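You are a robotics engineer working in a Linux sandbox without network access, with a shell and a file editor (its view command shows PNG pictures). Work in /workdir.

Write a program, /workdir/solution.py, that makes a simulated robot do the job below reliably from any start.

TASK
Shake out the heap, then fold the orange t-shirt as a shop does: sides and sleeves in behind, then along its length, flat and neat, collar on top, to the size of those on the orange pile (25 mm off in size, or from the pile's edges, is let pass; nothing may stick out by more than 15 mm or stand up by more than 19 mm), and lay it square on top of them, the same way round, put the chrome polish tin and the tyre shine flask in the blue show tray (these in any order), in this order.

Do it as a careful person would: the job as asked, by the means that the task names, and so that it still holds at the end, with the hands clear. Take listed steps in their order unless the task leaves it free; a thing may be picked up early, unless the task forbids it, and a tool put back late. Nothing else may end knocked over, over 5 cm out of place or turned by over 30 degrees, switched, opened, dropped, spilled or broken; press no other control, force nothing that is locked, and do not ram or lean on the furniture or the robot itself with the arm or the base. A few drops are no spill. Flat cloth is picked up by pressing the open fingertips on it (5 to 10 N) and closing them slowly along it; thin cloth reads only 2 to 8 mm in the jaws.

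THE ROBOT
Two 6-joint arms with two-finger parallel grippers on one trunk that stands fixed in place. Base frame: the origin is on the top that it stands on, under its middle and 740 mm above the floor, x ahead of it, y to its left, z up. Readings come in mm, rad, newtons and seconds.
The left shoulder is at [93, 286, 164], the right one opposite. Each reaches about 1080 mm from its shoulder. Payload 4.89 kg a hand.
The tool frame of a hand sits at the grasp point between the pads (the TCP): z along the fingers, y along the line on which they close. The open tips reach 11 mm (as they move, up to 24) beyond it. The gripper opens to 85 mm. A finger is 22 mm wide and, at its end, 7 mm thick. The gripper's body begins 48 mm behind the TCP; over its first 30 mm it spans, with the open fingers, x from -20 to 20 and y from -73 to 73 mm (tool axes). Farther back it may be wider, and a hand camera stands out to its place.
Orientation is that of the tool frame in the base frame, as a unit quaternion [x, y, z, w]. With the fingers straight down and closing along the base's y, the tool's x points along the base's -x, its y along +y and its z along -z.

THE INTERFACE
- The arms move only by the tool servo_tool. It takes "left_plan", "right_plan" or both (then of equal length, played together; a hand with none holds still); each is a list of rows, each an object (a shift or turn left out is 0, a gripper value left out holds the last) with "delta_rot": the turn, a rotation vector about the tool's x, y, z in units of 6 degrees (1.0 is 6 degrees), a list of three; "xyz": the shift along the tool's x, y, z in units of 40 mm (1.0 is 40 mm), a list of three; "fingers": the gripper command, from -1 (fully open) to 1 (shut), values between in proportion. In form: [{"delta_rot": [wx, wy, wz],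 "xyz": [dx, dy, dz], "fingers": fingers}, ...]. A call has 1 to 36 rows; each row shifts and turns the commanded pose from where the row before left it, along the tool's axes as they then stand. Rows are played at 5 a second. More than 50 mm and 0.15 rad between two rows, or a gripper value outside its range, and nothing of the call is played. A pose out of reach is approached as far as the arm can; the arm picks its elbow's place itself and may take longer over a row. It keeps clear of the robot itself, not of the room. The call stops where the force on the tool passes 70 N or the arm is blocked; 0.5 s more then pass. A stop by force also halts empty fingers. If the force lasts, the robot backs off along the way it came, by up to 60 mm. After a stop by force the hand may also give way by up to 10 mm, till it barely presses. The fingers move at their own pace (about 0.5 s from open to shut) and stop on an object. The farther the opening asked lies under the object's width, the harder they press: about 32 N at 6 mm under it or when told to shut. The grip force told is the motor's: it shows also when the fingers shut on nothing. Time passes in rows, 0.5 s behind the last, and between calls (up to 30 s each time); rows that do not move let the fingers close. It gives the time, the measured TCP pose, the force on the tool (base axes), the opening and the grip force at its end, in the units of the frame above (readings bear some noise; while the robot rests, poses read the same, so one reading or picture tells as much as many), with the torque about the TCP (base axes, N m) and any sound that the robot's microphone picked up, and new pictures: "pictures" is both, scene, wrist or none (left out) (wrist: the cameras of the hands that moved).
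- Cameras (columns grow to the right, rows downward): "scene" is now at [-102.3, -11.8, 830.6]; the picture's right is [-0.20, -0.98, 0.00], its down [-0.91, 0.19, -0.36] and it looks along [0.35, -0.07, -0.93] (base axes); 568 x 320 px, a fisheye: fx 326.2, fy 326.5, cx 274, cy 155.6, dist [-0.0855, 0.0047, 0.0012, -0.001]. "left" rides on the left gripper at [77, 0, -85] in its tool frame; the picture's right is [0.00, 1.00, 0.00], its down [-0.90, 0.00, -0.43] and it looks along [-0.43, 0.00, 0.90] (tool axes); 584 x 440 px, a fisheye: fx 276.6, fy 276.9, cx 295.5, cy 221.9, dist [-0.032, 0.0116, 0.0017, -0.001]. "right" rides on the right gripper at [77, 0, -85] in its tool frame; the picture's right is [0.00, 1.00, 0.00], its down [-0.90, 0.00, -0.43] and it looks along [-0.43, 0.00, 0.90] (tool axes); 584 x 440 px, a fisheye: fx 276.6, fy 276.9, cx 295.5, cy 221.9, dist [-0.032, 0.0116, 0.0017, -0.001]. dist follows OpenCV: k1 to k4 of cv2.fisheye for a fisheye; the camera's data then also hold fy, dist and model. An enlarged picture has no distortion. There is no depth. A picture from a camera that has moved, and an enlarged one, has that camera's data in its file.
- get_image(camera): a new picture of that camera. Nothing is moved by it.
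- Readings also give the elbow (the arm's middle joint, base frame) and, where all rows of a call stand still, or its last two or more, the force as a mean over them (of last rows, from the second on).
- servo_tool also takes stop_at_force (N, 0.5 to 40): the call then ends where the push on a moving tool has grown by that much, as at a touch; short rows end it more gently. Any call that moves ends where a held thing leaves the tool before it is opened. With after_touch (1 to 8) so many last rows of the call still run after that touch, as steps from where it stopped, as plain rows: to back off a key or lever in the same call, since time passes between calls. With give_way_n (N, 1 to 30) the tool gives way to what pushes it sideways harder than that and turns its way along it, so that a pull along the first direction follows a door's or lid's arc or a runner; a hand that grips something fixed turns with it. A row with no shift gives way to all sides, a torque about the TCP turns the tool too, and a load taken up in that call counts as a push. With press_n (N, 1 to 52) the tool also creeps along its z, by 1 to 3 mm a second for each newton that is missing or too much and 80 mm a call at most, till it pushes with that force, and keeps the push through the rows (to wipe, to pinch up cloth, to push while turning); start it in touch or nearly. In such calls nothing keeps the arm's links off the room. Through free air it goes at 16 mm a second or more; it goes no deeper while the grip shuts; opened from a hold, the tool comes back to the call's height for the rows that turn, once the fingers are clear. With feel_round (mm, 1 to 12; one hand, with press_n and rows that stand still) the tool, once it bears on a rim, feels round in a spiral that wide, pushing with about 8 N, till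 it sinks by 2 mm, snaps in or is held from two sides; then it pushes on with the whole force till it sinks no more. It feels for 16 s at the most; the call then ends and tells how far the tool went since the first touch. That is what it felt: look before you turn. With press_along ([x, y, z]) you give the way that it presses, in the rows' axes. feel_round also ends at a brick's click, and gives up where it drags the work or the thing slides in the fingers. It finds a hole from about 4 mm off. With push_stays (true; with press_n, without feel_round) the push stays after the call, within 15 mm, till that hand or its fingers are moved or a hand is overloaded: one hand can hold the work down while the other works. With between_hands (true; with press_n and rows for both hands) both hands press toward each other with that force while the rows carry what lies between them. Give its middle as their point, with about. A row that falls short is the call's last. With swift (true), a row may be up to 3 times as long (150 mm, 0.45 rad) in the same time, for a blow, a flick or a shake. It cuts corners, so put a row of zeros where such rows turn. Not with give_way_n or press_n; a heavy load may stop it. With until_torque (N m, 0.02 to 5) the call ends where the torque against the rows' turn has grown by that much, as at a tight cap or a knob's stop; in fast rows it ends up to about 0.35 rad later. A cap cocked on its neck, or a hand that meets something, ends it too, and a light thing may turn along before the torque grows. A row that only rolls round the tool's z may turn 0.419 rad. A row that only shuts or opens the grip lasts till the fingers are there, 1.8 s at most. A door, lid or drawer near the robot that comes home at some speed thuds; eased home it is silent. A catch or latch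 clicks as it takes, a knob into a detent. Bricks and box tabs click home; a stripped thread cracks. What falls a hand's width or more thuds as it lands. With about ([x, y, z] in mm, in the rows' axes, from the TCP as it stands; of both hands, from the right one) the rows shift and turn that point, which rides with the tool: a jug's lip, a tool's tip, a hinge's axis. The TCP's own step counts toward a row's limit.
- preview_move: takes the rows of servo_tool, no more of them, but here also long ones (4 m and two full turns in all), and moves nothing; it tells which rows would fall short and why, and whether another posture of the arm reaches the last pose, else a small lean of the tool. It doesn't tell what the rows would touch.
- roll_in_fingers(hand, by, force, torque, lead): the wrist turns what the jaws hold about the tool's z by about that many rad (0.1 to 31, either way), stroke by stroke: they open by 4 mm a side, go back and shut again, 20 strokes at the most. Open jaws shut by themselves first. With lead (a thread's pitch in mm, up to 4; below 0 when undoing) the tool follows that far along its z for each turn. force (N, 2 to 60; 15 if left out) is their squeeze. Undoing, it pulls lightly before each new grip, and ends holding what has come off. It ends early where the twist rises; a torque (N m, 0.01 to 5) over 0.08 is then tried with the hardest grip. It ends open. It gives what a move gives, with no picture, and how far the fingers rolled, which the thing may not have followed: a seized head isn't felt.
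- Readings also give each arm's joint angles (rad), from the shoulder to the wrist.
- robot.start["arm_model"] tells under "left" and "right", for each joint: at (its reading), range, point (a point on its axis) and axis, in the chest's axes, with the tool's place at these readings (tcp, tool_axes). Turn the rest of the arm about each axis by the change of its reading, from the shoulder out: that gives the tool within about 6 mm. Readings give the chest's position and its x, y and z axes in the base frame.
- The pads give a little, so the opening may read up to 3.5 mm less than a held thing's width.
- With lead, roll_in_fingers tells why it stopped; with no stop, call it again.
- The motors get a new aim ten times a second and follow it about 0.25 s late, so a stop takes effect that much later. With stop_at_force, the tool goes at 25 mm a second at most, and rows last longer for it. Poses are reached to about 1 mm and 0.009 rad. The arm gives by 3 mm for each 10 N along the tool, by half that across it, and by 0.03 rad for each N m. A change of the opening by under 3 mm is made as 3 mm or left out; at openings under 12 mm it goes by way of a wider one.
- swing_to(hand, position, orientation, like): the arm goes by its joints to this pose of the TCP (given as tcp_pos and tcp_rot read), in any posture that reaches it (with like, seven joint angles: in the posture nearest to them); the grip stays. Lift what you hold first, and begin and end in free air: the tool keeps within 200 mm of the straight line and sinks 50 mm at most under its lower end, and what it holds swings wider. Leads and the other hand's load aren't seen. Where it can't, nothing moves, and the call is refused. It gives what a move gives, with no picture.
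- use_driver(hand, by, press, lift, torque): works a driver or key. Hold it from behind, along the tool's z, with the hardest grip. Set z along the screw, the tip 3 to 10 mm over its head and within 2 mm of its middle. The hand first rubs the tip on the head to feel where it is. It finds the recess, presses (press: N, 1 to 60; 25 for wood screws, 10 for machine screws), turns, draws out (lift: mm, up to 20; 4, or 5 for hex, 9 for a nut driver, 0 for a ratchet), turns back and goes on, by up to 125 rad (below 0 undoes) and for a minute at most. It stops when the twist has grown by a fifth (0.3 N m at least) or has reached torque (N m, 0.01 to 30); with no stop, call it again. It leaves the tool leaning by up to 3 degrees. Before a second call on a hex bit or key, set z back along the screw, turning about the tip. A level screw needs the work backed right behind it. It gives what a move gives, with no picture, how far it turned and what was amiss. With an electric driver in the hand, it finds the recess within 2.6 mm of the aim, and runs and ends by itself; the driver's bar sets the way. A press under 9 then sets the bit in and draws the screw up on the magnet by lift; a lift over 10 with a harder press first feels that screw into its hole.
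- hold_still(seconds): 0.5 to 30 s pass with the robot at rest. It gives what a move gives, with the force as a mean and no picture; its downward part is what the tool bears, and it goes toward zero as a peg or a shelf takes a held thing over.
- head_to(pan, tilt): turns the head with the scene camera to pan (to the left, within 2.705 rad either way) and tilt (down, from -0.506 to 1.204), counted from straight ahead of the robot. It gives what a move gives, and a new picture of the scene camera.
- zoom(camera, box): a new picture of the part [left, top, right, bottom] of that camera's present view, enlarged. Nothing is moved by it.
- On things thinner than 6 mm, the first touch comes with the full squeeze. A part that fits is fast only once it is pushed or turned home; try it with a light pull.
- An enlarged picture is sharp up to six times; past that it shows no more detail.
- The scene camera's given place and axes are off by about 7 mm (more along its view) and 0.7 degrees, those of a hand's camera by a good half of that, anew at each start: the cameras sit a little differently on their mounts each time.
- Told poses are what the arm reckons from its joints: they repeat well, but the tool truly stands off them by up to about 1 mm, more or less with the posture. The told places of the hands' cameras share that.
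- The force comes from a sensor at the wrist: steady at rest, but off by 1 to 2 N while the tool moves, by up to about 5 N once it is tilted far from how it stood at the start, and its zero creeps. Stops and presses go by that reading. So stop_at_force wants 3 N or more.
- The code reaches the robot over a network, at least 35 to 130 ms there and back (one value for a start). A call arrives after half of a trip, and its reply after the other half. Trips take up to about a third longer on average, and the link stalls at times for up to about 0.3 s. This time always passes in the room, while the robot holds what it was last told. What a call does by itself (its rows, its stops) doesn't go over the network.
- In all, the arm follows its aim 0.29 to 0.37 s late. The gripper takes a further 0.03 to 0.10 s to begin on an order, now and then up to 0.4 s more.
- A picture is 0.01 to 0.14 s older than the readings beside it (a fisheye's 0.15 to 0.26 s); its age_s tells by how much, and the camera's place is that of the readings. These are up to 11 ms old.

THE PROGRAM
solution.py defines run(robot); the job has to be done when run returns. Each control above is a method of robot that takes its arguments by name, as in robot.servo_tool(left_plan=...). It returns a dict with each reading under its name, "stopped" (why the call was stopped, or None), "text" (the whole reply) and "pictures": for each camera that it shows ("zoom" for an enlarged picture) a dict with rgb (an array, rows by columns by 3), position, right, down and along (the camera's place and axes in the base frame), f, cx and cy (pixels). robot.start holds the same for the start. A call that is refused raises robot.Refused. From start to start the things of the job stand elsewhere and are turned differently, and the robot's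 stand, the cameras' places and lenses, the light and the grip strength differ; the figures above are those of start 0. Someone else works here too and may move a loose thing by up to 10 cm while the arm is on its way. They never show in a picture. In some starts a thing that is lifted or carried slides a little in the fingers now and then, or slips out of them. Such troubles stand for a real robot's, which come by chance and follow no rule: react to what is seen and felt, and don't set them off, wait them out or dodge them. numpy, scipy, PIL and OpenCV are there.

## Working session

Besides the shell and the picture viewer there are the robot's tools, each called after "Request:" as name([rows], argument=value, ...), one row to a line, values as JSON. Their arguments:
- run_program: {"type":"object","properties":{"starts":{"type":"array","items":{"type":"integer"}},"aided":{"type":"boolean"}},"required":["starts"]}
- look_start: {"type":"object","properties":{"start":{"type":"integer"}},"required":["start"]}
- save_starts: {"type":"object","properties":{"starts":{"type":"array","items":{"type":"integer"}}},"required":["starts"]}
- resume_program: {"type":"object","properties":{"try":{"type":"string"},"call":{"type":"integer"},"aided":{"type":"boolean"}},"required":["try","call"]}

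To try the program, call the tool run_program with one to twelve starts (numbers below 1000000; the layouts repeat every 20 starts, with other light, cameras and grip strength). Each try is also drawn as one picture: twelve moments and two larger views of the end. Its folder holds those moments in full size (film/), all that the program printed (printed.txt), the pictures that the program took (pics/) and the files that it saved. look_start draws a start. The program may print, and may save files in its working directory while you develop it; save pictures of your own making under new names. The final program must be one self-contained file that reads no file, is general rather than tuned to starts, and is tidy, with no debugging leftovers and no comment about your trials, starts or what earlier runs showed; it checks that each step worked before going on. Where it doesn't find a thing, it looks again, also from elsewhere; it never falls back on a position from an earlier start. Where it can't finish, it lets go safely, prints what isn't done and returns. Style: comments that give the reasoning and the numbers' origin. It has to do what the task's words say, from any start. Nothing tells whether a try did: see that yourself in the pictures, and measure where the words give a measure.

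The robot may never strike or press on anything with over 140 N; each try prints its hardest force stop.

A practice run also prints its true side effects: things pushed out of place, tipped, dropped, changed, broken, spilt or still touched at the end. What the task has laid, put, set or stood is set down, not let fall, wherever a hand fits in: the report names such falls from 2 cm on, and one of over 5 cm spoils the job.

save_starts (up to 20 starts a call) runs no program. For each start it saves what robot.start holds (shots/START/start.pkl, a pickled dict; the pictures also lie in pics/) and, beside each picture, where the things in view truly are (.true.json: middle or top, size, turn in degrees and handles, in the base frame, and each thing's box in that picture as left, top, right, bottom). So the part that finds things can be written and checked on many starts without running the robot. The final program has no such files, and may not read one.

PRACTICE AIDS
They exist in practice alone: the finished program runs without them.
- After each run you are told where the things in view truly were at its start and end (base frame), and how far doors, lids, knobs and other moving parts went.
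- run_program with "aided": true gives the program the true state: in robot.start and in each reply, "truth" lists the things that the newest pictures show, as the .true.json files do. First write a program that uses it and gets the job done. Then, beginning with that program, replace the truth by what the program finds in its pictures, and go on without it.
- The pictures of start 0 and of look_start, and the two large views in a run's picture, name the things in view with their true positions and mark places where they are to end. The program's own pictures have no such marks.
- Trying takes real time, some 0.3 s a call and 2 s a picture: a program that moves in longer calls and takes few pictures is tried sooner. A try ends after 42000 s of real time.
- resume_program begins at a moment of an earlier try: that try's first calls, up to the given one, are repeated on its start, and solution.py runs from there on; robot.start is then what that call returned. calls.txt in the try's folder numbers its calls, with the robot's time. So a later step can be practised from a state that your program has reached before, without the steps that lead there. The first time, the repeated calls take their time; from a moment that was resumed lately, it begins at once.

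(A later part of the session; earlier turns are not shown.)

```bash
cd /workdir && cat -n w/p3.py | sed -n 1,360p
```

```text
     1	
     2	
     3	# ----------------------------------------------------------------------------------------- grips
     4	
     5	ACROSS_SHIRT = {L: -90 * DEG, R: 90 * DEG}  # yaws that close the jaws along u, with the cameras turned outward
     6	SIDES = {L: 1, R: -1}  # the left hand takes the far side of a folded shirt
     7	STRIP_THICKNESS, PACKET_THICKNESS = 5.5, 8.7  # of 4 and of 8 sheets under a fingertip
     8	
     9	
    10	def lengthwise(hand, box):
    11	    """The yaw that closes the jaws along a box, with the camera turned outward."""
    12	    return angle_of(box.across) - np.pi * (hand == L)
    13	
    14	
    15	def pinch(hand, at, yaw, gap, level=0):
    16	    """The poses, from open to shut, that gather a ridge of cloth between the fingertips."""
    17	    lean = Pose.of(vec(*at, 0), within_reach(hand, Pose(at, level, yaw), gap)[1]).lean
    18	    if norm(lean) > 0.5 * DEG:
    19	        # Both tips must bear on the cloth, so a hand that has to lean closes across its lean.
    20	        outward = angle_of(at - FOOT[hand])
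    21	        yaw, lean = outward, unit(lean) * (norm(lean) + 3 * DEG)
    22	        at = at + unit(lean) * FINGER_WIDTH / 2 * min(1, norm(lean) / 0.3)
    23	    # Two sheets lie 3.4 high, and 2 deeper makes the 7 N that the pinch wants.
    24	    return [resting(hand, Pose(at, 0, yaw, lean, gap * share), level + 1.4) for share in (1, 0.7, 0.4, 0, 0)]
    25	
    26	
    27	def scoop(hand, edge, inward, yaw, thickness, inset):
    28	    """The poses that take a folded edge with all its layers.
    29	
    30	    The inner fingertip pins the cloth at `inset` while the outer one sweeps the edge along the bench to it.
    31	    """
    32	    poses = []
    33	    # Where the jaws don't open far enough, the outer one comes down on the edge's two sheets.
    34	    floor = 2.5 * (inset > OPEN + 3)
    35	    for gap in np.linspace(min(inset + 22, OPEN), thickness, 5):
    36	        # Leaning further, the wrist would come down to the height of the flask.
    37	        lean = min(np.arcsin((thickness - floor) / (gap + FINGER)), 27 * DEG)
    38	        at = edge + inward * (inset - (gap + FINGER) / 2 * np.cos(lean))
    39	        poses.append(resting(hand, Pose(at, 0, yaw, lean * inward, gap), floor - 1.5))
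    40	    return poses + [poses[-1].but(gap=0)]
    41	
    42	
    43	# ------------------------------------------------------------------------------------------- job
    44	
    45	VIEW = [146, 0, 446, 300]  # the part of a hand's picture that the fingers leave free
    46	CAMERA_BEHIND = 77
    47	# From the first the left camera sees the bench's whole width; the others are for a second look.
    48	OVERVIEWS = [Pose(at, 620, 0) for at in ((460, -130), (420, -180), (420, -80))]
    49	PARKED = Pose((60, -480), 390, 45 * DEG)  # here the right arm is out of those views
    50	
    51	SIDE_SPAN = 612  # from the shoulder's grip to the hem corner's, just short of taut
    52	SHOULDER_PULL = 12  # the far fold bulges in its middle, so its end is drawn out by that much
    53	FOLD_WIDTH = PILE_WIDTH + 5  # the fold's loop uses up some cloth
    54	HEM_INSET = 48  # deep enough to catch all four hems where they lie staggered
    55	HEM_TRAVEL = 2 * (LENGTH - PILE_LENGTH - HEM_INSET) - 266
    56	CARRY_X = 108  # the shoulders are gripped midway between the collar's points and the side folds
    57	DRAG, PLACE_AHEAD = 22, 10
    58	# How far the right fingertips reach, and the swing at which that wrist meets the left upper arm.
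    59	CARRY_REACH, MOST_SWING = 980, 24 * DEG
    60	# Where the shirt is patted, from the pile's middle: the side folds puff up where they turn round the end fold.
    61	PATS = [(-100, -70), (100, -70), (105, -112), (-105, -112), (-124, -90), (124, -90)]
    62	MOST_FOLDS, MOST_ACTIONS = 3, 24  # a fold without mishap takes 7 or 8 actions
    63	
    64	
    65	def above(point):
    66	    """A hand's pose from which a folded shirt at that point fills the part of its picture that is used."""
    67	    return Pose(point + vec(CAMERA_BEHIND - 60, 0), 440, 0)
    68	
    69	
    70	class Job:
    71	    def __init__(self, robot):
    72	        self.robot, self.arms = robot, Arms(robot)
    73	        self.shift = np.zeros(3)  # corrects the left camera's place
    74	        self.pile_is_drawn = False
    75	
    76	    # ---- looking
    77	
    78	    def picture(self, hand):
    79	        self.robot.hold_still(seconds=0.5)  # a picture is up to 0.26 s old
    80	        zoom = self.robot.zoom(camera=hand, box=VIEW)["pictures"]["zoom"]
    81	        return Picture(zoom, self.shift * (hand == L))
    82	
    83	    def withdraw(self, left):
    84	        """Lifts both hands, parks the right one and brings the left one to a pose."""
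    85	        now = {hand: self.arms.pose(hand) for hand in (L, R)}
    86	        ways = {hand: [pose.but(z=max(pose.z, 190), gap=OPEN)] for hand, pose in now.items()}
    87	        ways[L] += [left.but(z=min(left.z, max(now[L].z, 390))), left]
    88	        ways[R] += [PARKED.but(at=(250, -480), z=340)] * int(norm(now[R].at - PARKED.at) > 250) + [PARKED]
    89	        self.arms.move(ways, 140)
    90	
    91	    def look_from(self, pose):
    92	        self.withdraw(pose)
    93	        return self.picture(L)
    94	
    95	    def survey(self):
    96	        for view in OVERVIEWS:
    97	            try:
    98	                return self.survey_from(view)
    99	            except Trouble as trouble:
   100	                print("Looking again, since", trouble)
   101	        raise Trouble("the things on the bench can't be made out")
   102	
   103	    def survey_from(self, view):
   104	        """Finds the bench's edges, the pile, and the things by the robot."""
   105	        ahead = self.look_from(view)
   106	        # Turned half round about itself, the camera errs the opposite way, which reveals its error.
   107	        self.arms.move({L: [view.but(at=view.at - vec(2 * CAMERA_BEHIND, 0), yaw=-180 * DEG)]}, 140)
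   108	        behind = self.picture(L)
   109	        behind.position -= 2 * self.shift
   110	        a, b = (np.float32(np.log(Map(p, 10, (180 + m, -480 + m), (680 - m, 60 - m), 1).blue))
   111	                for p, m in ((ahead, 25), (behind, 0)))
   112	        error = (vec(*cv2.minMaxLoc(cv2.matchTemplate(b, a, cv2.TM_CCOEFF_NORMED))[3], 25) - 25) / 2
   113	        self.shift += error
   114	        ahead.position += error
   115	        behind.position -= error
   116	
   117	        self.right_edge, self.left_edge = bench_edges(Map(ahead, 0, (200, -600), (900, 450)))
   118	        chart = Map(behind, BOARD_TOP, (0, self.right_edge + 8), (400, 60))
   119	        trays, boards = chart.blobs(chart.is_blue(), 5000), chart.blobs(chart.is_wood(), 3000)
   120	        chart = Map(ahead, PILE_TOP, (400, self.right_edge), (1100, self.left_edge))
   121	        orange = chart.blobs(chart.is_orange(), 3e4)
   122	        if not (trays and boards and orange):
   123	            raise Trouble("the tray, the board or the pile is not in view")
   124	        self.things_end = max(blob.outline[:, 0].max() for blob in trays + boards)
   125	        self.tray, self.board = trays[0].box, Box.around(np.vstack([blob.outline for blob in boards]))
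   126	        flask = find_flask(behind, self.board.middle)
   127	        self.flask_end = flask.corners()[:, 0].max() if flask else self.things_end
   128	        self.home = self.pile = self.find_pile(max(orange, key=lambda blob: blob.middle[0]).middle)
   129	
   130	    @property
   131	    def lane(self):
   132	        """u of the middle of the free lane between the things by the robot and the pile."""
   133	        return (self.things_end + self.pile.corners()[:, 0].min()) / 2
   134	
   135	    def find_pile(self, near, top=PILE_TOP, beside=None):
   136	        """The pile seen from right above, where none of its sides show. `beside` is a box to ignore."""
   137	        for aside in ((0, 0), (0, 0), (20, 30), (20, -30)):
   138	            chart = Map(self.look_from(above(near + aside)), top, near - 300, near + 300)
   139	            mask = chart.is_orange() & ~(chart.hidden_by(beside, PILE_TOP) if beside else np.False_)
   140	            for blob in chart.blobs(mask, 5e4)[:1]:
   141	                box, _ = as_folded(blob, max(blob.box.axis, blob.box.across, -blob.box.across, key=lambda d: d[1]))
   142	                if max(norm(box.middle - near), abs(box.width - PILE_WIDTH), abs(box.length - PILE_LENGTH)) < 45:
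   143	                    # The collar's points blur away by some 6 mm.
   144	                    return Box(box.point(0, 3), box.axis, PILE_WIDTH, PILE_LENGTH)
   145	                near = box.middle
   146	        raise Trouble("the pile can't be made out")
   147	
   148	    def shirt_from(self, pose, z):
   149	        chart = Map(self.look_from(pose), z, (90, self.right_edge + 2), (940, self.left_edge - 2))
   150	        mask = chart.is_orange() & ~chart.hidden_by(self.pile, PILE_TOP + 2 * FOLDED_THICKNESS)
   151	        return next(iter(chart.blobs(mask, 1.5e4, 9)), None)
   152	
   153	    def find_shirt(self):
   154	        """The shirt as far as it lies on the bench; None if it doesn't."""
   155	        for view in OVERVIEWS:
   156	            shirt = self.shirt_from(view, 8)
   157	            if shirt and shirt.fill > 0.8 and shirt.box.width > 240 and shirt.box.length < 470:
   158	                # A packet is some 35 mm high, so its outline is true only from right above.
   159	                shirt = self.shirt_from(above(shirt.middle), 18)
   160	            if shirt:
   161	                return shirt
   162	        return None
   163	
   164	    # ---- taking hold of cloth and letting go
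   165	
   166	    def take(self, grips, force=7, least=1.2):
   167	        """Comes down with open fingers, corrects the height by the force felt, and closes.
   168	
   169	        `least` is the opening that shows a sound grip; empty jaws read under 1.
   170	        """
   171	        arms = self.arms
   172	        ways = {}
   173	        for hand, (first, *_) in grips.items():
   174	            now = arms.pose(hand)
   175	            halfway = now.towards(first, 0.6).but(z=max(0.6 * now.z, 200), gap=first.gap)
   176	            ways[hand] = [halfway, first.but(z=first.z + 120), first.but(z=first.z + 55)]
   177	        arms.move(ways, [140, 140, 70])
   178	        free = {hand: arms.push(hand) for hand in grips}
   179	        arms.move({hand: [poses[0].but(z=poses[0].z + 15), poses[0]] for hand, poses in grips.items()}, [45, 20])
   180	        closing = {}
   181	        for hand, poses in grips.items():
   182	            # The arm gives 0.3 mm for each N.
   183	            rise = np.clip(0.3 * (arms.push(hand) - free[hand] - force), -2.5, 12)
   184	            offset = arms.pose(hand).z - poses[0].z + rise
   185	            closing[hand] = [pose.but(z=pose.z + offset) for pose in poses]
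   186	        arms.move(closing)
   187	        for hand in grips:
   188	            if arms.gap(hand) < least:
   189	                raise Trouble(f"the {hand} hand caught too little cloth")
   190	
   191	    def lay(self, ways, opening, step=48):
   192	        """Follows the ways, then goes through each hand's opening poses and lifts clear."""
   193	        count = len(ways[L])
   194	        ways = {hand: ways[hand] + poses + [poses[-1].but(z=poses[-1].z + 45)] for hand, poses in opening.items()}
   195	        self.arms.move(ways, list(np.broadcast_to(step, count)) + [48] * (len(ways[L]) - count))
   196	
   197	    def lay_pinched(self, ways, step=48, gap=40, rises=(1, 2, 4)):
   198	        """Follows the ways and opens on the spot, in three rows, which is as long as the fingers take."""
   199	        opening = {hand: [way[-1].but(z=way[-1].z + rise, gap=gap) for rise in rises] for hand, way in ways.items()}
   200	        self.lay(ways, opening, step)
   201	
   202	    def slide_shirt(self, ways, level=0):
   203	        """Follows the ways with shut fingers pressed on the cloth, which holds to them better than to the bench."""
   204	        arms = self.arms
   205	        ways = {hand: [resting(hand, pose.but(gap=0), level + 11) for pose in way] for hand, way in ways.items()}
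   206	        arms.move({hand: [way[0].but(z=z) for z in (200, level + 70, way[0].z)] for hand, way in ways.items()},
   207	                  [140, 100, 30])
   208	        arms.move({hand: [arms.pose(hand)] * 3 for hand in ways}, press_n=8)
   209	        sunk = {hand: way[0].z - arms.pose(hand).z for hand, way in ways.items()}
   210	        arms.move({hand: [pose.but(z=pose.z - sunk[hand]) for pose in way[1:]] for hand, way in ways.items()},
   211	                  30, press_n=8)
   212	        arms.move({hand: [arms.pose(hand).but(z=level + z) for z in (25, 70)] for hand in ways})
   213	
   214	    def put_down(self):
   215	        """After a mishap: lays whatever cloth is still held into the lane, and opens both hands."""
   216	        arms = self.arms
   217	        now = {hand: arms.pose(hand) for hand in (L, R)}
   218	        held = {hand: pose for hand, pose in now.items() if arms.asked[hand] < 20 and arms.gap(hand) > 1.2}
   219	        if any(pose.z > 60 for pose in held.values()):
   220	            # Both hands shift alike, so that they don't pull against each other; a free one makes way.
   221	            middle = np.mean([pose.at for pose in held.values()], 0)
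   222	            shift = vec(self.lane, np.clip(middle[1], self.right_edge + 280, self.right_edge + 560)) - middle
   223	            ways = {hand: [now[hand].but(z=max(now[hand].z, 300)), away]
   224	                    for hand, away in ((L, OVERVIEWS[0]), (R, PARKED))}
   225	            for hand, pose in held.items():
   226	                ways[hand][1:] = ways[hand][:1] + [pose.but(at=pose.at + shift, z=z) for z in (300, 45)]
   227	            try:
   228	                arms.move(ways, 80)
   229	            except Trouble as trouble:
   230	                print("Letting go here, since", trouble)
   231	        arms.move({hand: [arms.pose(hand).but(gap=max(arms.gap(hand), 60))] * 2 for hand in (L, R)})
   232	
   233	    def attempt(self, action, *arguments):
   234	        """Runs an action and gives its result; after a mishap the hands let go and it gives None."""
   235	        try:
   236	            return action(*arguments)
   237	        except Trouble as trouble:
   238	            print("Looking again, since", trouble)
   239	            return self.put_down()
   240	
   241	    # ---- from the heap to the flat shirt
   242	
   243	    def heap_grip(self, shirt):
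   244	        """The left hand's pinch at the most outlying tip that it can get at."""
   245	        rim = shirt.outline
   246	        free = (self.pile.outside(rim) > 50) & (norm(rim - FOOT[L]) > 160) & (rim[:, 0] > self.things_end + 30)
   247	        tip = rim[np.argmax(norm(rim - shirt.middle) * free)]
   248	        inward = shirt.inward(tip)
   249	        # The hand always faces the cloth, so that it hangs the same way round each time.
   250	        midway = angle_of(tip - FOOT[L]) + 14 * DEG  # the yaw at the middle of the wrist's range
   251	        yaw = midway + np.clip(wrap(angle_of(inward) - midway), -165 * DEG, 165 * DEG)
   252	        return pinch(L, tip + 18 * inward, yaw, 70)
   253	
   254	    def shake_out(self, grip):
   255	        """Hangs the shirt from the left hand, shakes it, and takes its lowest corner with the right one."""
   256	        self.take({L: grip}, 6)
   257	        # Its diagonal is 777 long, so at 860 it hangs free.
   258	        spot = vec(self.lane + 15, self.right_edge + 250)
   259	        high = Pose(spot, 860, ACROSS_SHIRT[L], 60 * DEG * unit(spot - FOOT[L]))
   260	        low = high.but(z=770)
   261	        foot, line = vec(self.lane - 45, self.right_edge + 130), heading(77 * DEG)
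   262	        left = [self.arms.pose(L).but(z=180), high.but(z=580, lean=(0, 0)), high] + [low, low, high, high] * 2
   263	        left += [Pose(foot, z, high.yaw) for z in (830, 765)]
   264	        # Lowered at 45 degrees, the cloth is laid down from its lowest corner on without being dragged.
   265	        left += [Pose(foot + s * line, 765 - s, high.yaw) for s in (120, 260, 450)]
   266	        looking = Pose(foot + 20 * line, 240, angle_of(line))
   267	        waiting = looking.but(at=foot - vec(260, 40), z=330)
   268	        right = [PARKED] * (len(left) - 3) + [waiting, waiting.towards(looking, 0.3), looking]
   269	        self.arms.move({L: left, R: right}, [100, 100, 100] + [120] * 8 + [100, 70, 70, 70, 70])
   270	        if self.arms.gap(L) < 1:
   271	            raise Trouble("the shirt has slipped from the left hand")
   272	
   273	        chart = Map(self.picture(R), 5, (foot[0] - 150, self.right_edge + 2), foot + vec(190, 280))
   274	        tails = chart.blobs(chart.is_orange(), 1500, 9)
   275	        if not tails:
   276	            raise Trouble("the shirt's lowest corner is not in view")
   277	        corner = tails[0].extreme(-line)
   278	        self.take({R: pinch(R, corner + 18 * tails[0].inward(corner), angle_of(line), 60)})
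   279	        # A shirt that hung shorter than its diagonal has touched down later.
   280	        self.lay_diagonal(735 - max((corner - foot) @ line - 80, 0))
   281	
   282	    def lay_diagonal(self, span):
   283	        """Held by a sleeve and the opposite hem corner, the other sleeve hangs lowest and is laid out flat."""
   284	        lane, edge = self.lane, self.right_edge
   285	        # It is stretched out short of the lane, as far left as the arms allow, and lowered at about 45 degrees.
   286	        hang, onward = vec(max(lane - 420, 115), min(edge + 418, -62)), heading(-70 * DEG)
   287	        stages = [  # the right hand's place and height; from it to the left hand: angle, share of the span
   288	            (self.arms.pose(R).at, 260, 75, 0.75), ((lane - 255, edge + 180), 540, 47, 0.9), (hang, 520, 20, 1),
   289	            (hang - 20 * onward, 450, 20, 1), (hang + 220 * onward, 210, 20, 1),
   290	            ((lane - 150, edge + 110), 110, 33, 0.65), ((lane - 110, edge + 50), 12, 43, 0.46)]
   291	        right = [Pose(at, z, 35 * DEG) for at, z, _, _ in stages]
   292	        left = [Pose(at + span * share * heading(degrees * DEG), z, -145 * DEG) for at, z, degrees, share in stages]
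   293	        left[0], left[-1] = left[0].but(z=420, yaw=-110 * DEG), left[-1].but(z=22)
   294	        self.lay_pinched({L: left, R: right}, [80, 80, 80, 55, 55, 55, 55])
   295	
   296	    def far_fold_site(self):
   297	        """Where the far fold is to lie: its hem end and its direction."""
   298	        def drawback(site):
   299	            hem, axis = site
   300	            across = right_of(axis)
   301	            fold = hem + np.linspace((0, 0), 630 * axis + SHOULDER_PULL * across, 64)
   302	            near_sleeve = hem + np.linspace(LENGTH * axis - 219 * across, 490 * axis - 495 * across, 15)
   303	            # It keeps 25 from the pile and from the things, and off the left arm's foot, 88 in radius.
   304	            clashes = (25 - self.pile.outside(fold).min(),
   305	                       self.things_end + 25 - (hem - (FOLD_X + HALF_WIDTH) * across)[0],
   306	                       88 - norm(near_sleeve - FOOT[L]).min())
   307	            overhang = self.right_edge + 38 - hem[1] + max((FOLD_X + HALF_WIDTH) * across[1], 0)
   308	            # The further out, the less of the near sleeve comes to lie on the tray.
   309	            return 10 * np.maximum(clashes, 0).sum() + abs(overhang) + 300 * abs(axis[0]) - 0.2 * hem[0]
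   310	
   311	        # The right hand reaches out to u = 730 at the hem.
   312	        return min(((vec(u, self.right_edge + dv), heading(degrees * DEG)) for u in range(560, 731, 10)
   313	                    for dv in range(-60, 61, 10) for degrees in range(84, 99, 2)), key=drawback)
   314	
   315	    def lay_face_down(self, shoulder, corner, shoulder_axis):
   316	        """Hangs the shirt from one side and lays it down away from the robot, which turns it over.
   317	
   318	        The left hand holds it on the fold line, so that sleeve hangs in by itself and comes to lie on top.
   319	        The right hand holds the hem corner, and folds it in by going out and back at the end.
   320	        """
   321	        self.take({L: pinch(L, shoulder, angle_of(-shoulder_axis), 45), R: pinch(R, corner, ACROSS_SHIRT[R], 45)})
   322	        hem, axis = self.far_fold_site()
   323	        across = right_of(axis)
   324	        # The lower sleeve hangs 120 below the body. It touches down first, further in, and so lies outward.
   325	        back = max(-590, 110 - hem[0])
   326	        stages = [  # of the left hand and of the right one: how far beyond the fold, how high
   327	            (-330, 470, -330, 540), (back, 530, -440, 600), (back, 510, -440, 585), (-500, 478, -410, 550),
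   328	            (-400, 398, -370, 470), (-300, 302, -277, 372), (-180, 185, -160, 258), (SHOULDER_PULL - 40, 40, 15, 100),
   329	            (SHOULDER_PULL - 8, 16, 30, 58), (SHOULDER_PULL, 11, -12, 42), (SHOULDER_PULL, 10, -55, 14)]
   330	        ways = {L: [self.arms.pose(L).but(z=170)], R: [self.arms.pose(R).but(z=210)]}
   331	        for left_x, left_z, right_x, right_z in stages:
   332	            length = np.sqrt(SIDE_SPAN ** 2 - (left_x - right_x) ** 2 - (left_z - right_z) ** 2)
   333	            left = hem + left_x * across + (14 + length) * axis
   334	            # Both hands give way to the right while the left one passes its own foot.
   335	            give = vec(0, min(FOOT[L][1] - 112 + 0.45 * max(left[0] - 370, 0) - left[1], 0))
   336	            ways[L].append(Pose(left + give, left_z, angle_of(-axis)))
   337	            ways[R].append(Pose(hem + right_x * across + 14 * axis + give, right_z, angle_of(axis)))
   338	        # The slow fourth leg lets the cloth stop swinging before it touches down.
   339	        self.lay_pinched(ways, [80, 80, 70, 12, 40, 48, 48, 48, 48, 35, 40, 35])
   340	
   341	    # ---- folding
   342	
   343	    def fold_side(self, shirt, fold, axis, tip, corner):
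   344	        """Turns the near side over like a page, by its sleeve's tip and its hem corner."""
   345	        across = right_of(axis)
   346	        # Where the sleeve's tip lies by the tray, it is taken further along its top edge.
   347	        along_top = tip + 18 * shirt.inward(tip) + np.outer(np.arange(0, 70, 5), 0.8 * across + 0.6 * axis)
   348	        grips = {L: max(along_top, key=lambda at: min(self.tray.outside(at), 32)),
   349	                 R: corner + 18 * shirt.inward(corner)}
   350	        grips[R] += max(self.right_edge + 18 - grips[R][1], 0) * axis
   351	        yaws = {hand: ACROSS_SHIRT[hand] + angle_of(across) for hand in grips}
   352	        self.take({hand: pinch(hand, at, yaws[hand], 45) for hand, at in grips.items()})
   353	        # Where the far fold took in too little, half of that is let pass, to keep the collar near the middle.
   354	        widths = {L: FOLD_WIDTH + np.clip(((fold - tip) @ across - FOLD_X - HALF_SPAN - 5) / 2, -5, 15), R: FOLD_WIDTH}
   355	        # The sleeve is led a little towards the collar, or its taut top edge would pull the shoulder in.
   356	        drift, lean = {L: 8, R: 0}, {L: 50 * DEG, R: 25 * DEG}
   357	        ways = {}
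   358	        for hand, at in grips.items():
   359	            radius = (fold - at) @ across - widths[hand]
   360	            # The arc is flatter than a circle, so that it doesn't lift the body.
```

```bash
cd /workdir && cat -n w/p3.py | sed -n 360,700p
```

```text
   360	            # The arc is flatter than a circle, so that it doesn't lift the body.
   361	            ways[hand] = [Pose(at + (1 - np.cos(share * np.pi)) * (radius * across + drift[hand] * axis),
   362	                               3 + 0.75 * radius * np.sin(share * np.pi) + 10 * share,
   363	                               yaws[hand], -share * lean[hand] * across) for share in np.arange(1, 7) / 6]
   364	        self.lay_pinched(ways, gap=35, rises=(3, 6, 10))
   365	
   366	    def fold_hem(self, shirt, strip):
   367	        """Turns the hem end over onto the back, after drawing the strip clear of the left arm by it."""
   368	        axis, across = strip.axis, strip.across
   369	        edges = {hand: shirt.edge(strip.point(side * (strip.width / 2 - 42), 0), -axis) for hand, side in SIDES.items()}
   370	        lacking = self.right_edge + 26 - min(edge[1] for edge in edges.values())
   371	        if lacking > 0:  # the outer fingers need that much of the bench
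   372	            start = Pose(strip.point(0, strip.length / 2 - 190), 0, angle_of(-axis))
   373	            # What hangs over the edge isn't seen, and the cloth follows the fingers late.
   374	            travel = lacking + max(LENGTH + 15 - strip.length, 0) + 18
   375	            self.slide_shirt({L: [start, start.but(at=start.at + travel * axis)]})
   376	            return
   377	        grips = {hand: scoop(hand, edge, axis, lengthwise(hand, strip), STRIP_THICKNESS, HEM_INSET)
   378	                 for hand, edge in edges.items()}
   379	        self.take(grips, least=2.5)
   380	        # A slanting hem has to end up slanting the other way for the fold to be square.
   381	        slant = (edges[L] - edges[R]) @ axis
   382	        # Leaning back, the right wrist must stay right of v = -50 to clear the left upper arm.
   383	        back = np.clip((-50 - edges[R][1] - HEM_TRAVEL - slant) / WRIST_BACK / DEG, 0, 30)
   384	        # How far towards the collar, how high, the lean that way, the lean that keeps the wrists apart,
   385	        # how far it is over, the opening. The hands wait a moment for the strip to stop sliding.
   386	        stages = [(-50, 60, 15, 0, 0, None), *[(-235, 165, -15, 0, 0, None)] * 3, (-110, 205, -5, 0, 0.2, None),
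   387	                  (90, 195, -back / 2, 4, 0.7, None), (HEM_TRAVEL - 55, 125, -back, 6, 1, None),
   388	                  (HEM_TRAVEL, 35, -back, 7, 1, None)]
   389	        # Opened, they go on, so that the rear fingers stroke the hem flat while the front ones pass over the collar.
   390	        opening = [(HEM_TRAVEL + y, z, lean, 7, 1, gap) for y, z, lean, gap in (
   391	            (0, 30, -back / 2, None), (10, 26, -back / 6, 35), (22, 27, 4, 55), (26, 27, 8, 55),
   392	            (HEM_INSET + 35, 25, 10, 55))]
   393	        self.lay(*({hand: [held.but(at=held.at + (y - SIDES[hand] * over * slant) * axis, z=z, gap=gap,
   394	                                    lean=(lean * axis - SIDES[hand] * apart * across) * DEG)
   395	                           for y, z, lean, apart, over, gap in part]
   396	                    for hand, (*_, held) in grips.items()} for part in (stages, opening)))
   397	
   398	    def turn_packet(self, packet):
   399	        """Turns its collar to the right, so that turning it over brings the collar to the left, like the pile's.
   400	
   401	        The hands go round each other, which they can do for a good quarter of a turn at a time.
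   402	        """
   403	        whole = wrap(-90 * DEG - angle_of(packet.axis) + 30 * DEG) - 30 * DEG
   404	        turn = whole / 2 if whole < -110 * DEG else min(whole, 90 * DEG)
   405	        # Its corners sweep a circle of 225 about its centre of weight; they may overhang the bench for a moment.
   406	        pivot, circle = packet.point(0, -18), 225 * heading(np.arange(0, 2, 0.05)).T
   407	        sites = [vec(self.things_end + 228, self.right_edge + dv) for dv in range(245, 155, -5)]
   408	        site = next((site for site in sites if self.pile.outside(site + circle).min() > 5), sites[-1])
   409	        # In the end it leaves all the room it can to the pile, and to the right hand's camera by the flask.
   410	        end = vec(max(self.things_end + 165, self.flask_end + 222), self.right_edge + 226)
   411	        turns = np.linspace(0, turn + np.sign(turn) * 3 * DEG, 7)  # the cloth lags by that much
   412	        stages = [(pivot, 0)] + [(site, t) for t in turns] + [(end, turns[-1])] * int(turn == whole)
   413	        ways = {L: [], R: []}
   414	        for centre, turned in stages:
   415	            line = 50 * DEG - turn / 2 + turned  # from the right hand to the left one; their feet stand at 45
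   416	            for hand, side in SIDES.items():
   417	                outward = side * heading(line)
   418	                ways[hand].append(Pose(centre + 85 * outward, 0, line - np.pi * (hand == L), -10 * DEG * outward))
   419	        self.slide_shirt(ways)
   420	
   421	    # ---- onto the pile
   422	
   423	    def slide_pile(self, goal):
   424	        """Moves the pile in one stroke of the open fingers against a long side."""
   425	        arms, pile = self.arms, self.pile
   426	        shift, turn = goal.middle - pile.middle, wrap(angle_of(goal.axis) - angle_of(pile.axis))
   427	        side = -np.sign(shift @ pile.across)
   428	        # Pushed off its middle by c, a sliding box turns by c / 127^2 for each mm; 127 is its mean radius.
   429	        offset = np.clip(side * 127 ** 2 * turn / norm(shift), -115, 115)
   430	
   431	        def pile_at(share):
   432	            return Box(pile.middle + share * shift, heading(angle_of(pile.axis) + share * turn), PILE_WIDTH, PILE_LENGTH)
   433	
   434	        def fingers(share, distance, z):
   435	            box = pile_at(share)
   436	            # From the robot's side the hand leans, so that only its tips touch, below what lies on top.
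   437	            lean = 20 * DEG * box.across * (side < 0)
   438	            return Pose(box.point(side * (PILE_WIDTH / 2 + 10 + distance), offset), z, angle_of(box.across), lean, OPEN)
   439	
   440	        arms.move({L: [fingers(0, 25, 220), fingers(0, 25, 70)]}, 120)
   441	        stroke = [fingers(0, 25, 9)] + [fingers(share, 0, 9) for share in np.linspace(0, 1, 5)]
   442	        arms.move({L: stroke}, 20, stop_at_force=20)  # it slides with some 3 N
   443	        now = arms.pose(L)
   444	        self.pile = pile_at(min(np.linspace(0, 1, 41), key=lambda share: norm(fingers(share, 0, 9).at - now.at)))
   445	        arms.move({L: [now.but(at=now.at + 25 * side * self.pile.across, z=z) for z in (now.z, 90)]}, [25, 45])
   446	
   447	    def bring_pile_in_reach(self, packet, grip_y):
   448	        """Draws the pile closer, and turns it, till the right arm reaches both ends of its stroke over it."""
   449	        def strain(pile):
   450	            landing, end = (pile.point(-CARRY_X, y) - FOOT[R] for y in (-pile.length / 2, grip_y))
   451	            # The last term asks for room to lean the hand back by 10 degrees.
   452	            return np.maximum([norm(landing) - CARRY_REACH, norm(end) - CARRY_REACH,
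   453	                               norm(end) * (angle_of(end) - MOST_SWING) + 42], 0).sum()
   454	
   455	        def drawback(goal):
   456	            rim = np.array([goal.point(-goal.width / 2, y) for y in np.linspace(-0.5, 0.5, 20) * goal.length])
   457	            crowding = max(14 - packet.outside(rim).min(), 0)
   458	            return strain(goal) + 10 * crowding + 0.05 * norm(goal.middle - self.pile.middle)
   459	
   460	        self.pile = self.find_pile(self.pile.middle, beside=packet)
   461	        if not self.pile_is_drawn and norm(self.pile.middle - self.home.middle) > 45:
   462	            self.home = self.pile  # someone else has moved it
   463	        for _ in range(2):
   464	            pile, start = self.pile, angle_of(self.pile.axis)
   465	            goals = [Box(pile.middle + travel * left_of(heading(start + turn / 2)), heading(start + turn),
   466	                         pile.width, pile.length)
   467	                     for travel in range(15, 260, 5) for turn in np.linspace(0, 90 * travel / 127 ** 2, 13)
   468	                     if start + turn < 115 * DEG or turn == 0]
   469	            goal = min(goals, key=drawback)
   470	            if strain(pile) < strain(goal) + 30:
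   471	                return
   472	            self.pile_is_drawn = True
   473	            self.slide_pile(goal)
   474	            self.pile = self.find_pile(self.pile.middle, beside=packet)
   475	
   476	    def return_pile(self):
   477	        for _ in range(4):
   478	            if not self.pile_is_drawn or abs((self.home.middle - self.pile.middle) @ self.pile.across) < 12:
   479	                break
   480	            self.withdraw(above(self.pile.middle))
   481	            self.slide_pile(self.home)
   482	            # Under a loose shirt it can't be made out, and is taken to be where it was pushed.
   483	            self.pile = self.attempt(self.find_pile, self.pile.middle, PILE_TOP + 10) or self.pile
   484	        self.pile_is_drawn = False
   485	
   486	    def over_pile(self, hand, x, y, z, most_back=0, gap=None):
   487	        """A hand's pose in the pile's axes, leaning back by up to `most_back` degrees.
   488	
   489	        The right wrist gets only so far before it meets the left upper arm; from there on the hands lean ahead.
   490	        """
   491	        pile, normal = self.pile, left_of(heading(MOST_SWING))
   492	        wrist_y = (FOOT[R] - pile.point(-CARRY_X - 25, 0)) @ normal / (pile.axis @ normal)
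   493	        ahead = max(np.arcsin(np.clip((y - wrist_y) / WRIST_BACK, -0.7, 0.7)), -most_back * DEG)
   494	        lean = ahead * pile.axis - SIDES[hand] * 7 * DEG * pile.across  # the second keeps the wrists apart
   495	        return Pose(pile.point(x, y), PILE_TOP + z, lengthwise(hand, pile), lean, gap)
   496	
   497	    def stack(self, shirt, packet):
   498	        """Takes the packet by its shoulders, together with its hem, and lays it on the pile fold first.
   499	
   500	        Hung up and laid down the other way, it is turned over.
   501	        """
   502	        # The longer the packet, the further its hem lies from the collar's points. It is pinned 28 beyond
   503	        # that if the jaws span it; the shoulders' edges lie 19 below those points.
   504	        bare = 2 * packet.length - LENGTH + 5
   505	        tail = packet.length - max(np.clip(bare + 28, 85, OPEN + 19), bare + 16)
   506	        grip_y = tail - packet.length / 2
   507	        self.bring_pile_in_reach(packet, grip_y)
   508	        lying = Box(packet.middle, -packet.axis, packet.width, packet.length)  # with its axis the way it travels
   509	        landing, end = -packet.length / 2 - DRAG, grip_y + PLACE_AHEAD
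   510	        grips, ways, opening = {}, {}, {}
   511	        for hand, side in SIDES.items():
   512	            x, yaw = side * CARRY_X, lengthwise(hand, lying)
   513	            pin = lying.point(x, -grip_y)
   514	            edge = shirt.edge(pin, packet.axis)
   515	            grips[hand] = scoop(hand, edge, lying.axis, yaw, PACKET_THICKNESS, norm(pin - edge))
   516	            lifting = ((25, 80, 20, 0), (110, tail - 40, 10, 3), (170, tail + PILE_TOP + 60, 0, 7))
   517	            ways[hand] = [Pose(pin + y * lying.axis, z, yaw, (lean * lying.axis - side * apart * lying.across) * DEG)
   518	                          for y, z, lean, apart in lifting]
   519	            # The arms follow 0.3 s late, so they wait for two rows before the fingers open.
   520	            laying = ((landing + DRAG, tail + 50, 0), (landing, tail + 5, 0), (end - 110, 120, 20),
   521	                      (end - 35, 55, 25), *[(end, 18, 25)] * 2)
   522	            ways[hand] += [self.over_pile(hand, x, *stage) for stage in laying]
   523	            # The hands go on while they open, so that the rear fingers don't push the cloth back, and then
   524	            # stroke the collar end flat with them, at the height of a folded shirt.
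   525	            opening[hand] = [self.over_pile(hand, x, end + 8, 18, 20)]
   526	            for dy, gap in ((20, 25), (32, 45), (44, 65), (56, 75), (90, 75), (135, 75)):
   527	                pose = self.over_pile(hand, x, end + dy, 0, 15, gap)
   528	                rear_rise = max(-(gap + FINGER) * (pose.lean @ self.pile.axis), 0)
   529	                opening[hand].append(resting(hand, pose, PILE_TOP + max(17 - rear_rise, 3)))
   530	        self.take(grips, 10, least=3.5)
   531	        self.lay(ways, opening, [40, 48, 48, 40, 20, 45, 35, 25, 25])
   532	
   533	    def inspect(self):
   534	        return Stacked([self.look_from(above(self.pile.middle + vec(0, side))) for side in (-65, 65)], self.pile)
   535	
   536	    def centre_on_pile(self, offset):
   537	        """Slides the shirt by its leading half, so that it is pulled rather than pushed."""
   538	        lead, (dx, dy) = -50 * unit(offset)[1], -offset - 5 * unit(offset)  # the cloth lags by 5
   539	        self.slide_shirt({hand: [self.over_pile(hand, side * 95 + k * dx, lead + k * dy, 0) for k in (-1, 0)]
   540	                          for hand, side in SIDES.items()}, PILE_TOP)
   541	
   542	    def pat(self, spots):
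   543	        """Presses the folds down with the open fingertips, which sets them."""
   544	        downs = [Pose(self.pile.point(x, y), PILE_TOP + 6, angle_of(self.pile.across), gap=OPEN) for x, y in spots]
   545	        self.withdraw(downs[0].but(z=190))
   546	        rising = []
   547	        for down in downs:
   548	            # The corners are doubled, since swift rows would cut them and drag the cloth.
   549	            over = [down.but(z=PILE_TOP + 68)] * 2
   550	            self.arms.move({L: rising + over + [down.but(z=PILE_TOP + 28), down]}, [48] * len(rising) + [100, 100, 48, 25])
   551	            rising = over
   552	        self.arms.move({L: rising})
   553	
   554	    def neaten(self):
   555	        """Centres the shirt on the pile and pats it flat. Gives what is still amiss, or None."""
   556	        shirt = self.inspect()
   557	        if not shirt.face_up:
   558	            return shirt.fault()
   559	        if np.abs(shirt.offset).max() > 15:
   560	            self.attempt(self.centre_on_pile, shirt.offset)
   561	        spots = PATS
   562	        for _ in range(3):
   563	            self.attempt(self.pat, spots)
   564	            shirt = self.inspect()
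   565	            if shirt.top < FOLDED_THICKNESS + 12:
   566	                break
   567	            # One of the open fingers is to come down on the hump, the other one nearer the middle.
   568	            x, y = shirt.hump
   569	            spots = [(x + dx, y - np.sign(y) * (OPEN + FINGER) / 2) for dx in (-15, 15)]
   570	        return shirt.fault()
   571	
   572	    # ---- the shirt, from the heap to the pile
   573	
   574	    def next_action(self, shirt):
   575	        """The action that the shirt's present shape calls for, and its arguments."""
   576	        collar = shirt.collar()
   577	        if collar and shirt.print_middle() is None and shirt.area > 80000:
   578	            box, ragged = as_folded(shirt, collar[1])
   579	            at_full_length = box.length > 570 and box.axis[1] > 0.9
   580	            if ragged < 30 and abs(box.width - PILE_WIDTH) < 25:
   581	                if abs(box.length - PILE_LENGTH) < 25:
   582	                    return (self.stack, shirt, box) if box.axis[1] < -np.cos(15 * DEG) else (self.turn_packet, box)
   583	                if at_full_length:
   584	                    return self.fold_hem, shirt, box
   585	            half_folded = at_full_length and as_half_folded(shirt, *collar)
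   586	            if half_folded:
   587	                return self.fold_side, shirt, *half_folded
   588	        grips = collar and shirt.area > 150000 and as_flat(shirt, *collar) or shirt.fill < 0.75 and as_diagonal(shirt)
   589	        return (self.lay_face_down, *grips) if grips else None
   590	
   591	    def advance(self, shirt):
   592	        """Does one action on the shirt; whatever shape isn't known is shaken out. Tells if it is now stacked."""
   593	        action, *arguments = self.attempt(self.next_action, shirt) or (self.shake_out, self.heap_grip(shirt))
   594	        if self.pile_is_drawn and action != self.stack:
   595	            action, arguments = self.return_pile, []  # it stands in the lane
   596	        action(*arguments)
   597	        return action == self.stack
   598	
   599	    def fold_onto_pile(self):
   600	        for _ in range(MOST_ACTIONS):
   601	            shirt = self.find_shirt()
   602	            if shirt is None or self.attempt(self.advance, shirt):
   603	                return
   604	        raise Trouble("the shirt would not fold neatly")
   605	
   606	    def fold_shirt(self):
   607	        for folds_left in reversed(range(MOST_FOLDS)):
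   608	            try:
   609	                self.fold_onto_pile()
   610	                fault = self.neaten()
   611	            finally:
   612	                self.return_pile()
   613	            if not fault:
   614	                return
   615	            print(f"The t-shirt is on the pile, but {fault}.", "It is folded anew." if folds_left else "It stays so.")
   616	            if folds_left:
   617	                grip = pinch(L, self.pile.point(0, 90), lengthwise(L, self.pile) + 90 * DEG, 70, PILE_TOP + 3)
   618	                self.attempt(self.shake_out, grip)
   619	
   620	    # ---- the tin and the flask
   621	
   622	    def locate(self, find, near, z):
   623	        """Moves the right camera over a thing till it is seen from right above, first from higher up if need be."""
   624	        def seen_from(spot, height):
   625	            now = self.arms.pose(R)
   626	            pose = Pose(spot + CAMERA_BEHIND * heading(PARKED.yaw), height, PARKED.yaw, gap=OPEN)
   627	            self.arms.move({R: [now.but(z=max(now.z, 150)), pose]}, 110)
   628	            return find(self.picture(R), spot)
   629	
   630	        wider = [box.middle + offset for offset in ((0, 0), (110, 0), (-110, 0)) for box in (self.board, self.tray)]
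   631	        for _ in range(10):
   632	            box = seen_from(near, z)
   633	            while box is None and wider:
   634	                box, near = seen_from(wider.pop(0), 330), None
   635	            if box is None:
   636	                break
   637	            if near is not None and norm(box.middle - near) < 10:
   638	                return box
   639	            near = box.middle
   640	        raise Trouble("it is nowhere in view")
   641	
   642	    def put_in_tray(self, find, width, grip_z, clearance, end):
   643	        """Stands a thing in one half of the tray, gripped across `width` with the tips at height grip_z.
   644	
   645	        It is carried with its foot at the height `clearance`, no higher than it must, in case it slips.
   646	        """
   647	        arms, near = self.arms, self.board.middle
   648	        for _ in range(5):
   649	            tray = self.tray = self.locate(find_tray, self.tray.middle, 260)
   650	            thing = self.locate(find, near, 170)
   651	            near = thing.middle
   652	            if tray.outside(thing.middle) < -width / 2:
   653	                return
   654	            # In the tray the jaws close across it, and the camera stands out away from the flask.
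   655	            yaw = grip_yaw = angle_of(tray.axis)
   656	            if find is find_flask:
   657	                grip_yaw = wrap(angle_of(thing.across), np.pi)
   658	                yaw = grip_yaw + wrap(yaw - grip_yaw, np.pi)
   659	            grip = Pose(thing.middle, grip_z, grip_yaw, gap=OPEN)
   660	            arms.move({R: [grip.but(z=170), grip.but(z=BOARD_TOP + FLASK_HEIGHT + 10)]})
   661	            arms.move({R: [grip]}, 20, stop_at_force=5)
   662	            if not arms.state["stopped"]:
   663	                arms.move({R: [grip.but(gap=gap) for gap in (width + 10, width + 2, width - 5, width - 5)]})
   664	            if abs(arms.gap(R) - width) < 4.5 and arms.state[R + "_gripper_force"] > 8:
   665	                spot, clear = tray.point(0, 38 * end), grip_z - BOARD_TOP + clearance
   666	                try:
   667	                    arms.move({R: [Pose(thing.middle, clear, grip_yaw), Pose(spot, clear, yaw)]}, 30)
   668	                except Trouble as trouble:
   669	                    print("Looking again, since", trouble)
   670	                # Wherever the hand has got to, what it holds is set down by touch rather than let fall.
   671	                near = arms.pose(R).at
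   672	                arms.move({R: [arms.pose(R).but(z=grip_z - 12)]}, 8, stop_at_force=4)
   673	            arms.move({R: [arms.pose(R).but(gap=max(width + 20, arms.gap(R)))] * 3})
   674	        raise Trouble("it could not be stood in the tray")
   675	
   676	    def put_flask_in_tray(self):
   677	        self.put_in_tray(find_flask, FLASK_WIDTH, 55, BOARD_TOP + TIN_HEIGHT + 6, 1)
   678	
   679	    def put_tin_in_tray(self):
   680	        self.put_in_tray(find_tin, TIN_WIDTH, 22, TRAY_TOP + 8, -1)
   681	
   682	
   683	def run(robot):
   684	    job = Job(robot)
   685	    steps = {"looking the bench over": job.survey,
   686	             "folding the t-shirt onto the pile": job.fold_shirt,
   687	             "putting the flask in the tray": job.put_flask_in_tray,
   688	             "putting the tin in the tray": job.put_tin_in_tray}
   689	    for done, step in enumerate(steps.values()):
   690	        try:
   691	            step()
   692	        except Trouble as trouble:
   693	            print(f"Stopped, since {trouble}. Not done:", ", ".join(list(steps)[done:]))
   694	            break
   695	    try:
   696	        job.put_down()
   697	        job.withdraw(OVERVIEWS[0])
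   698	    except Trouble as trouble:
   699	        print("The hands stay where they are, since", trouble)
```

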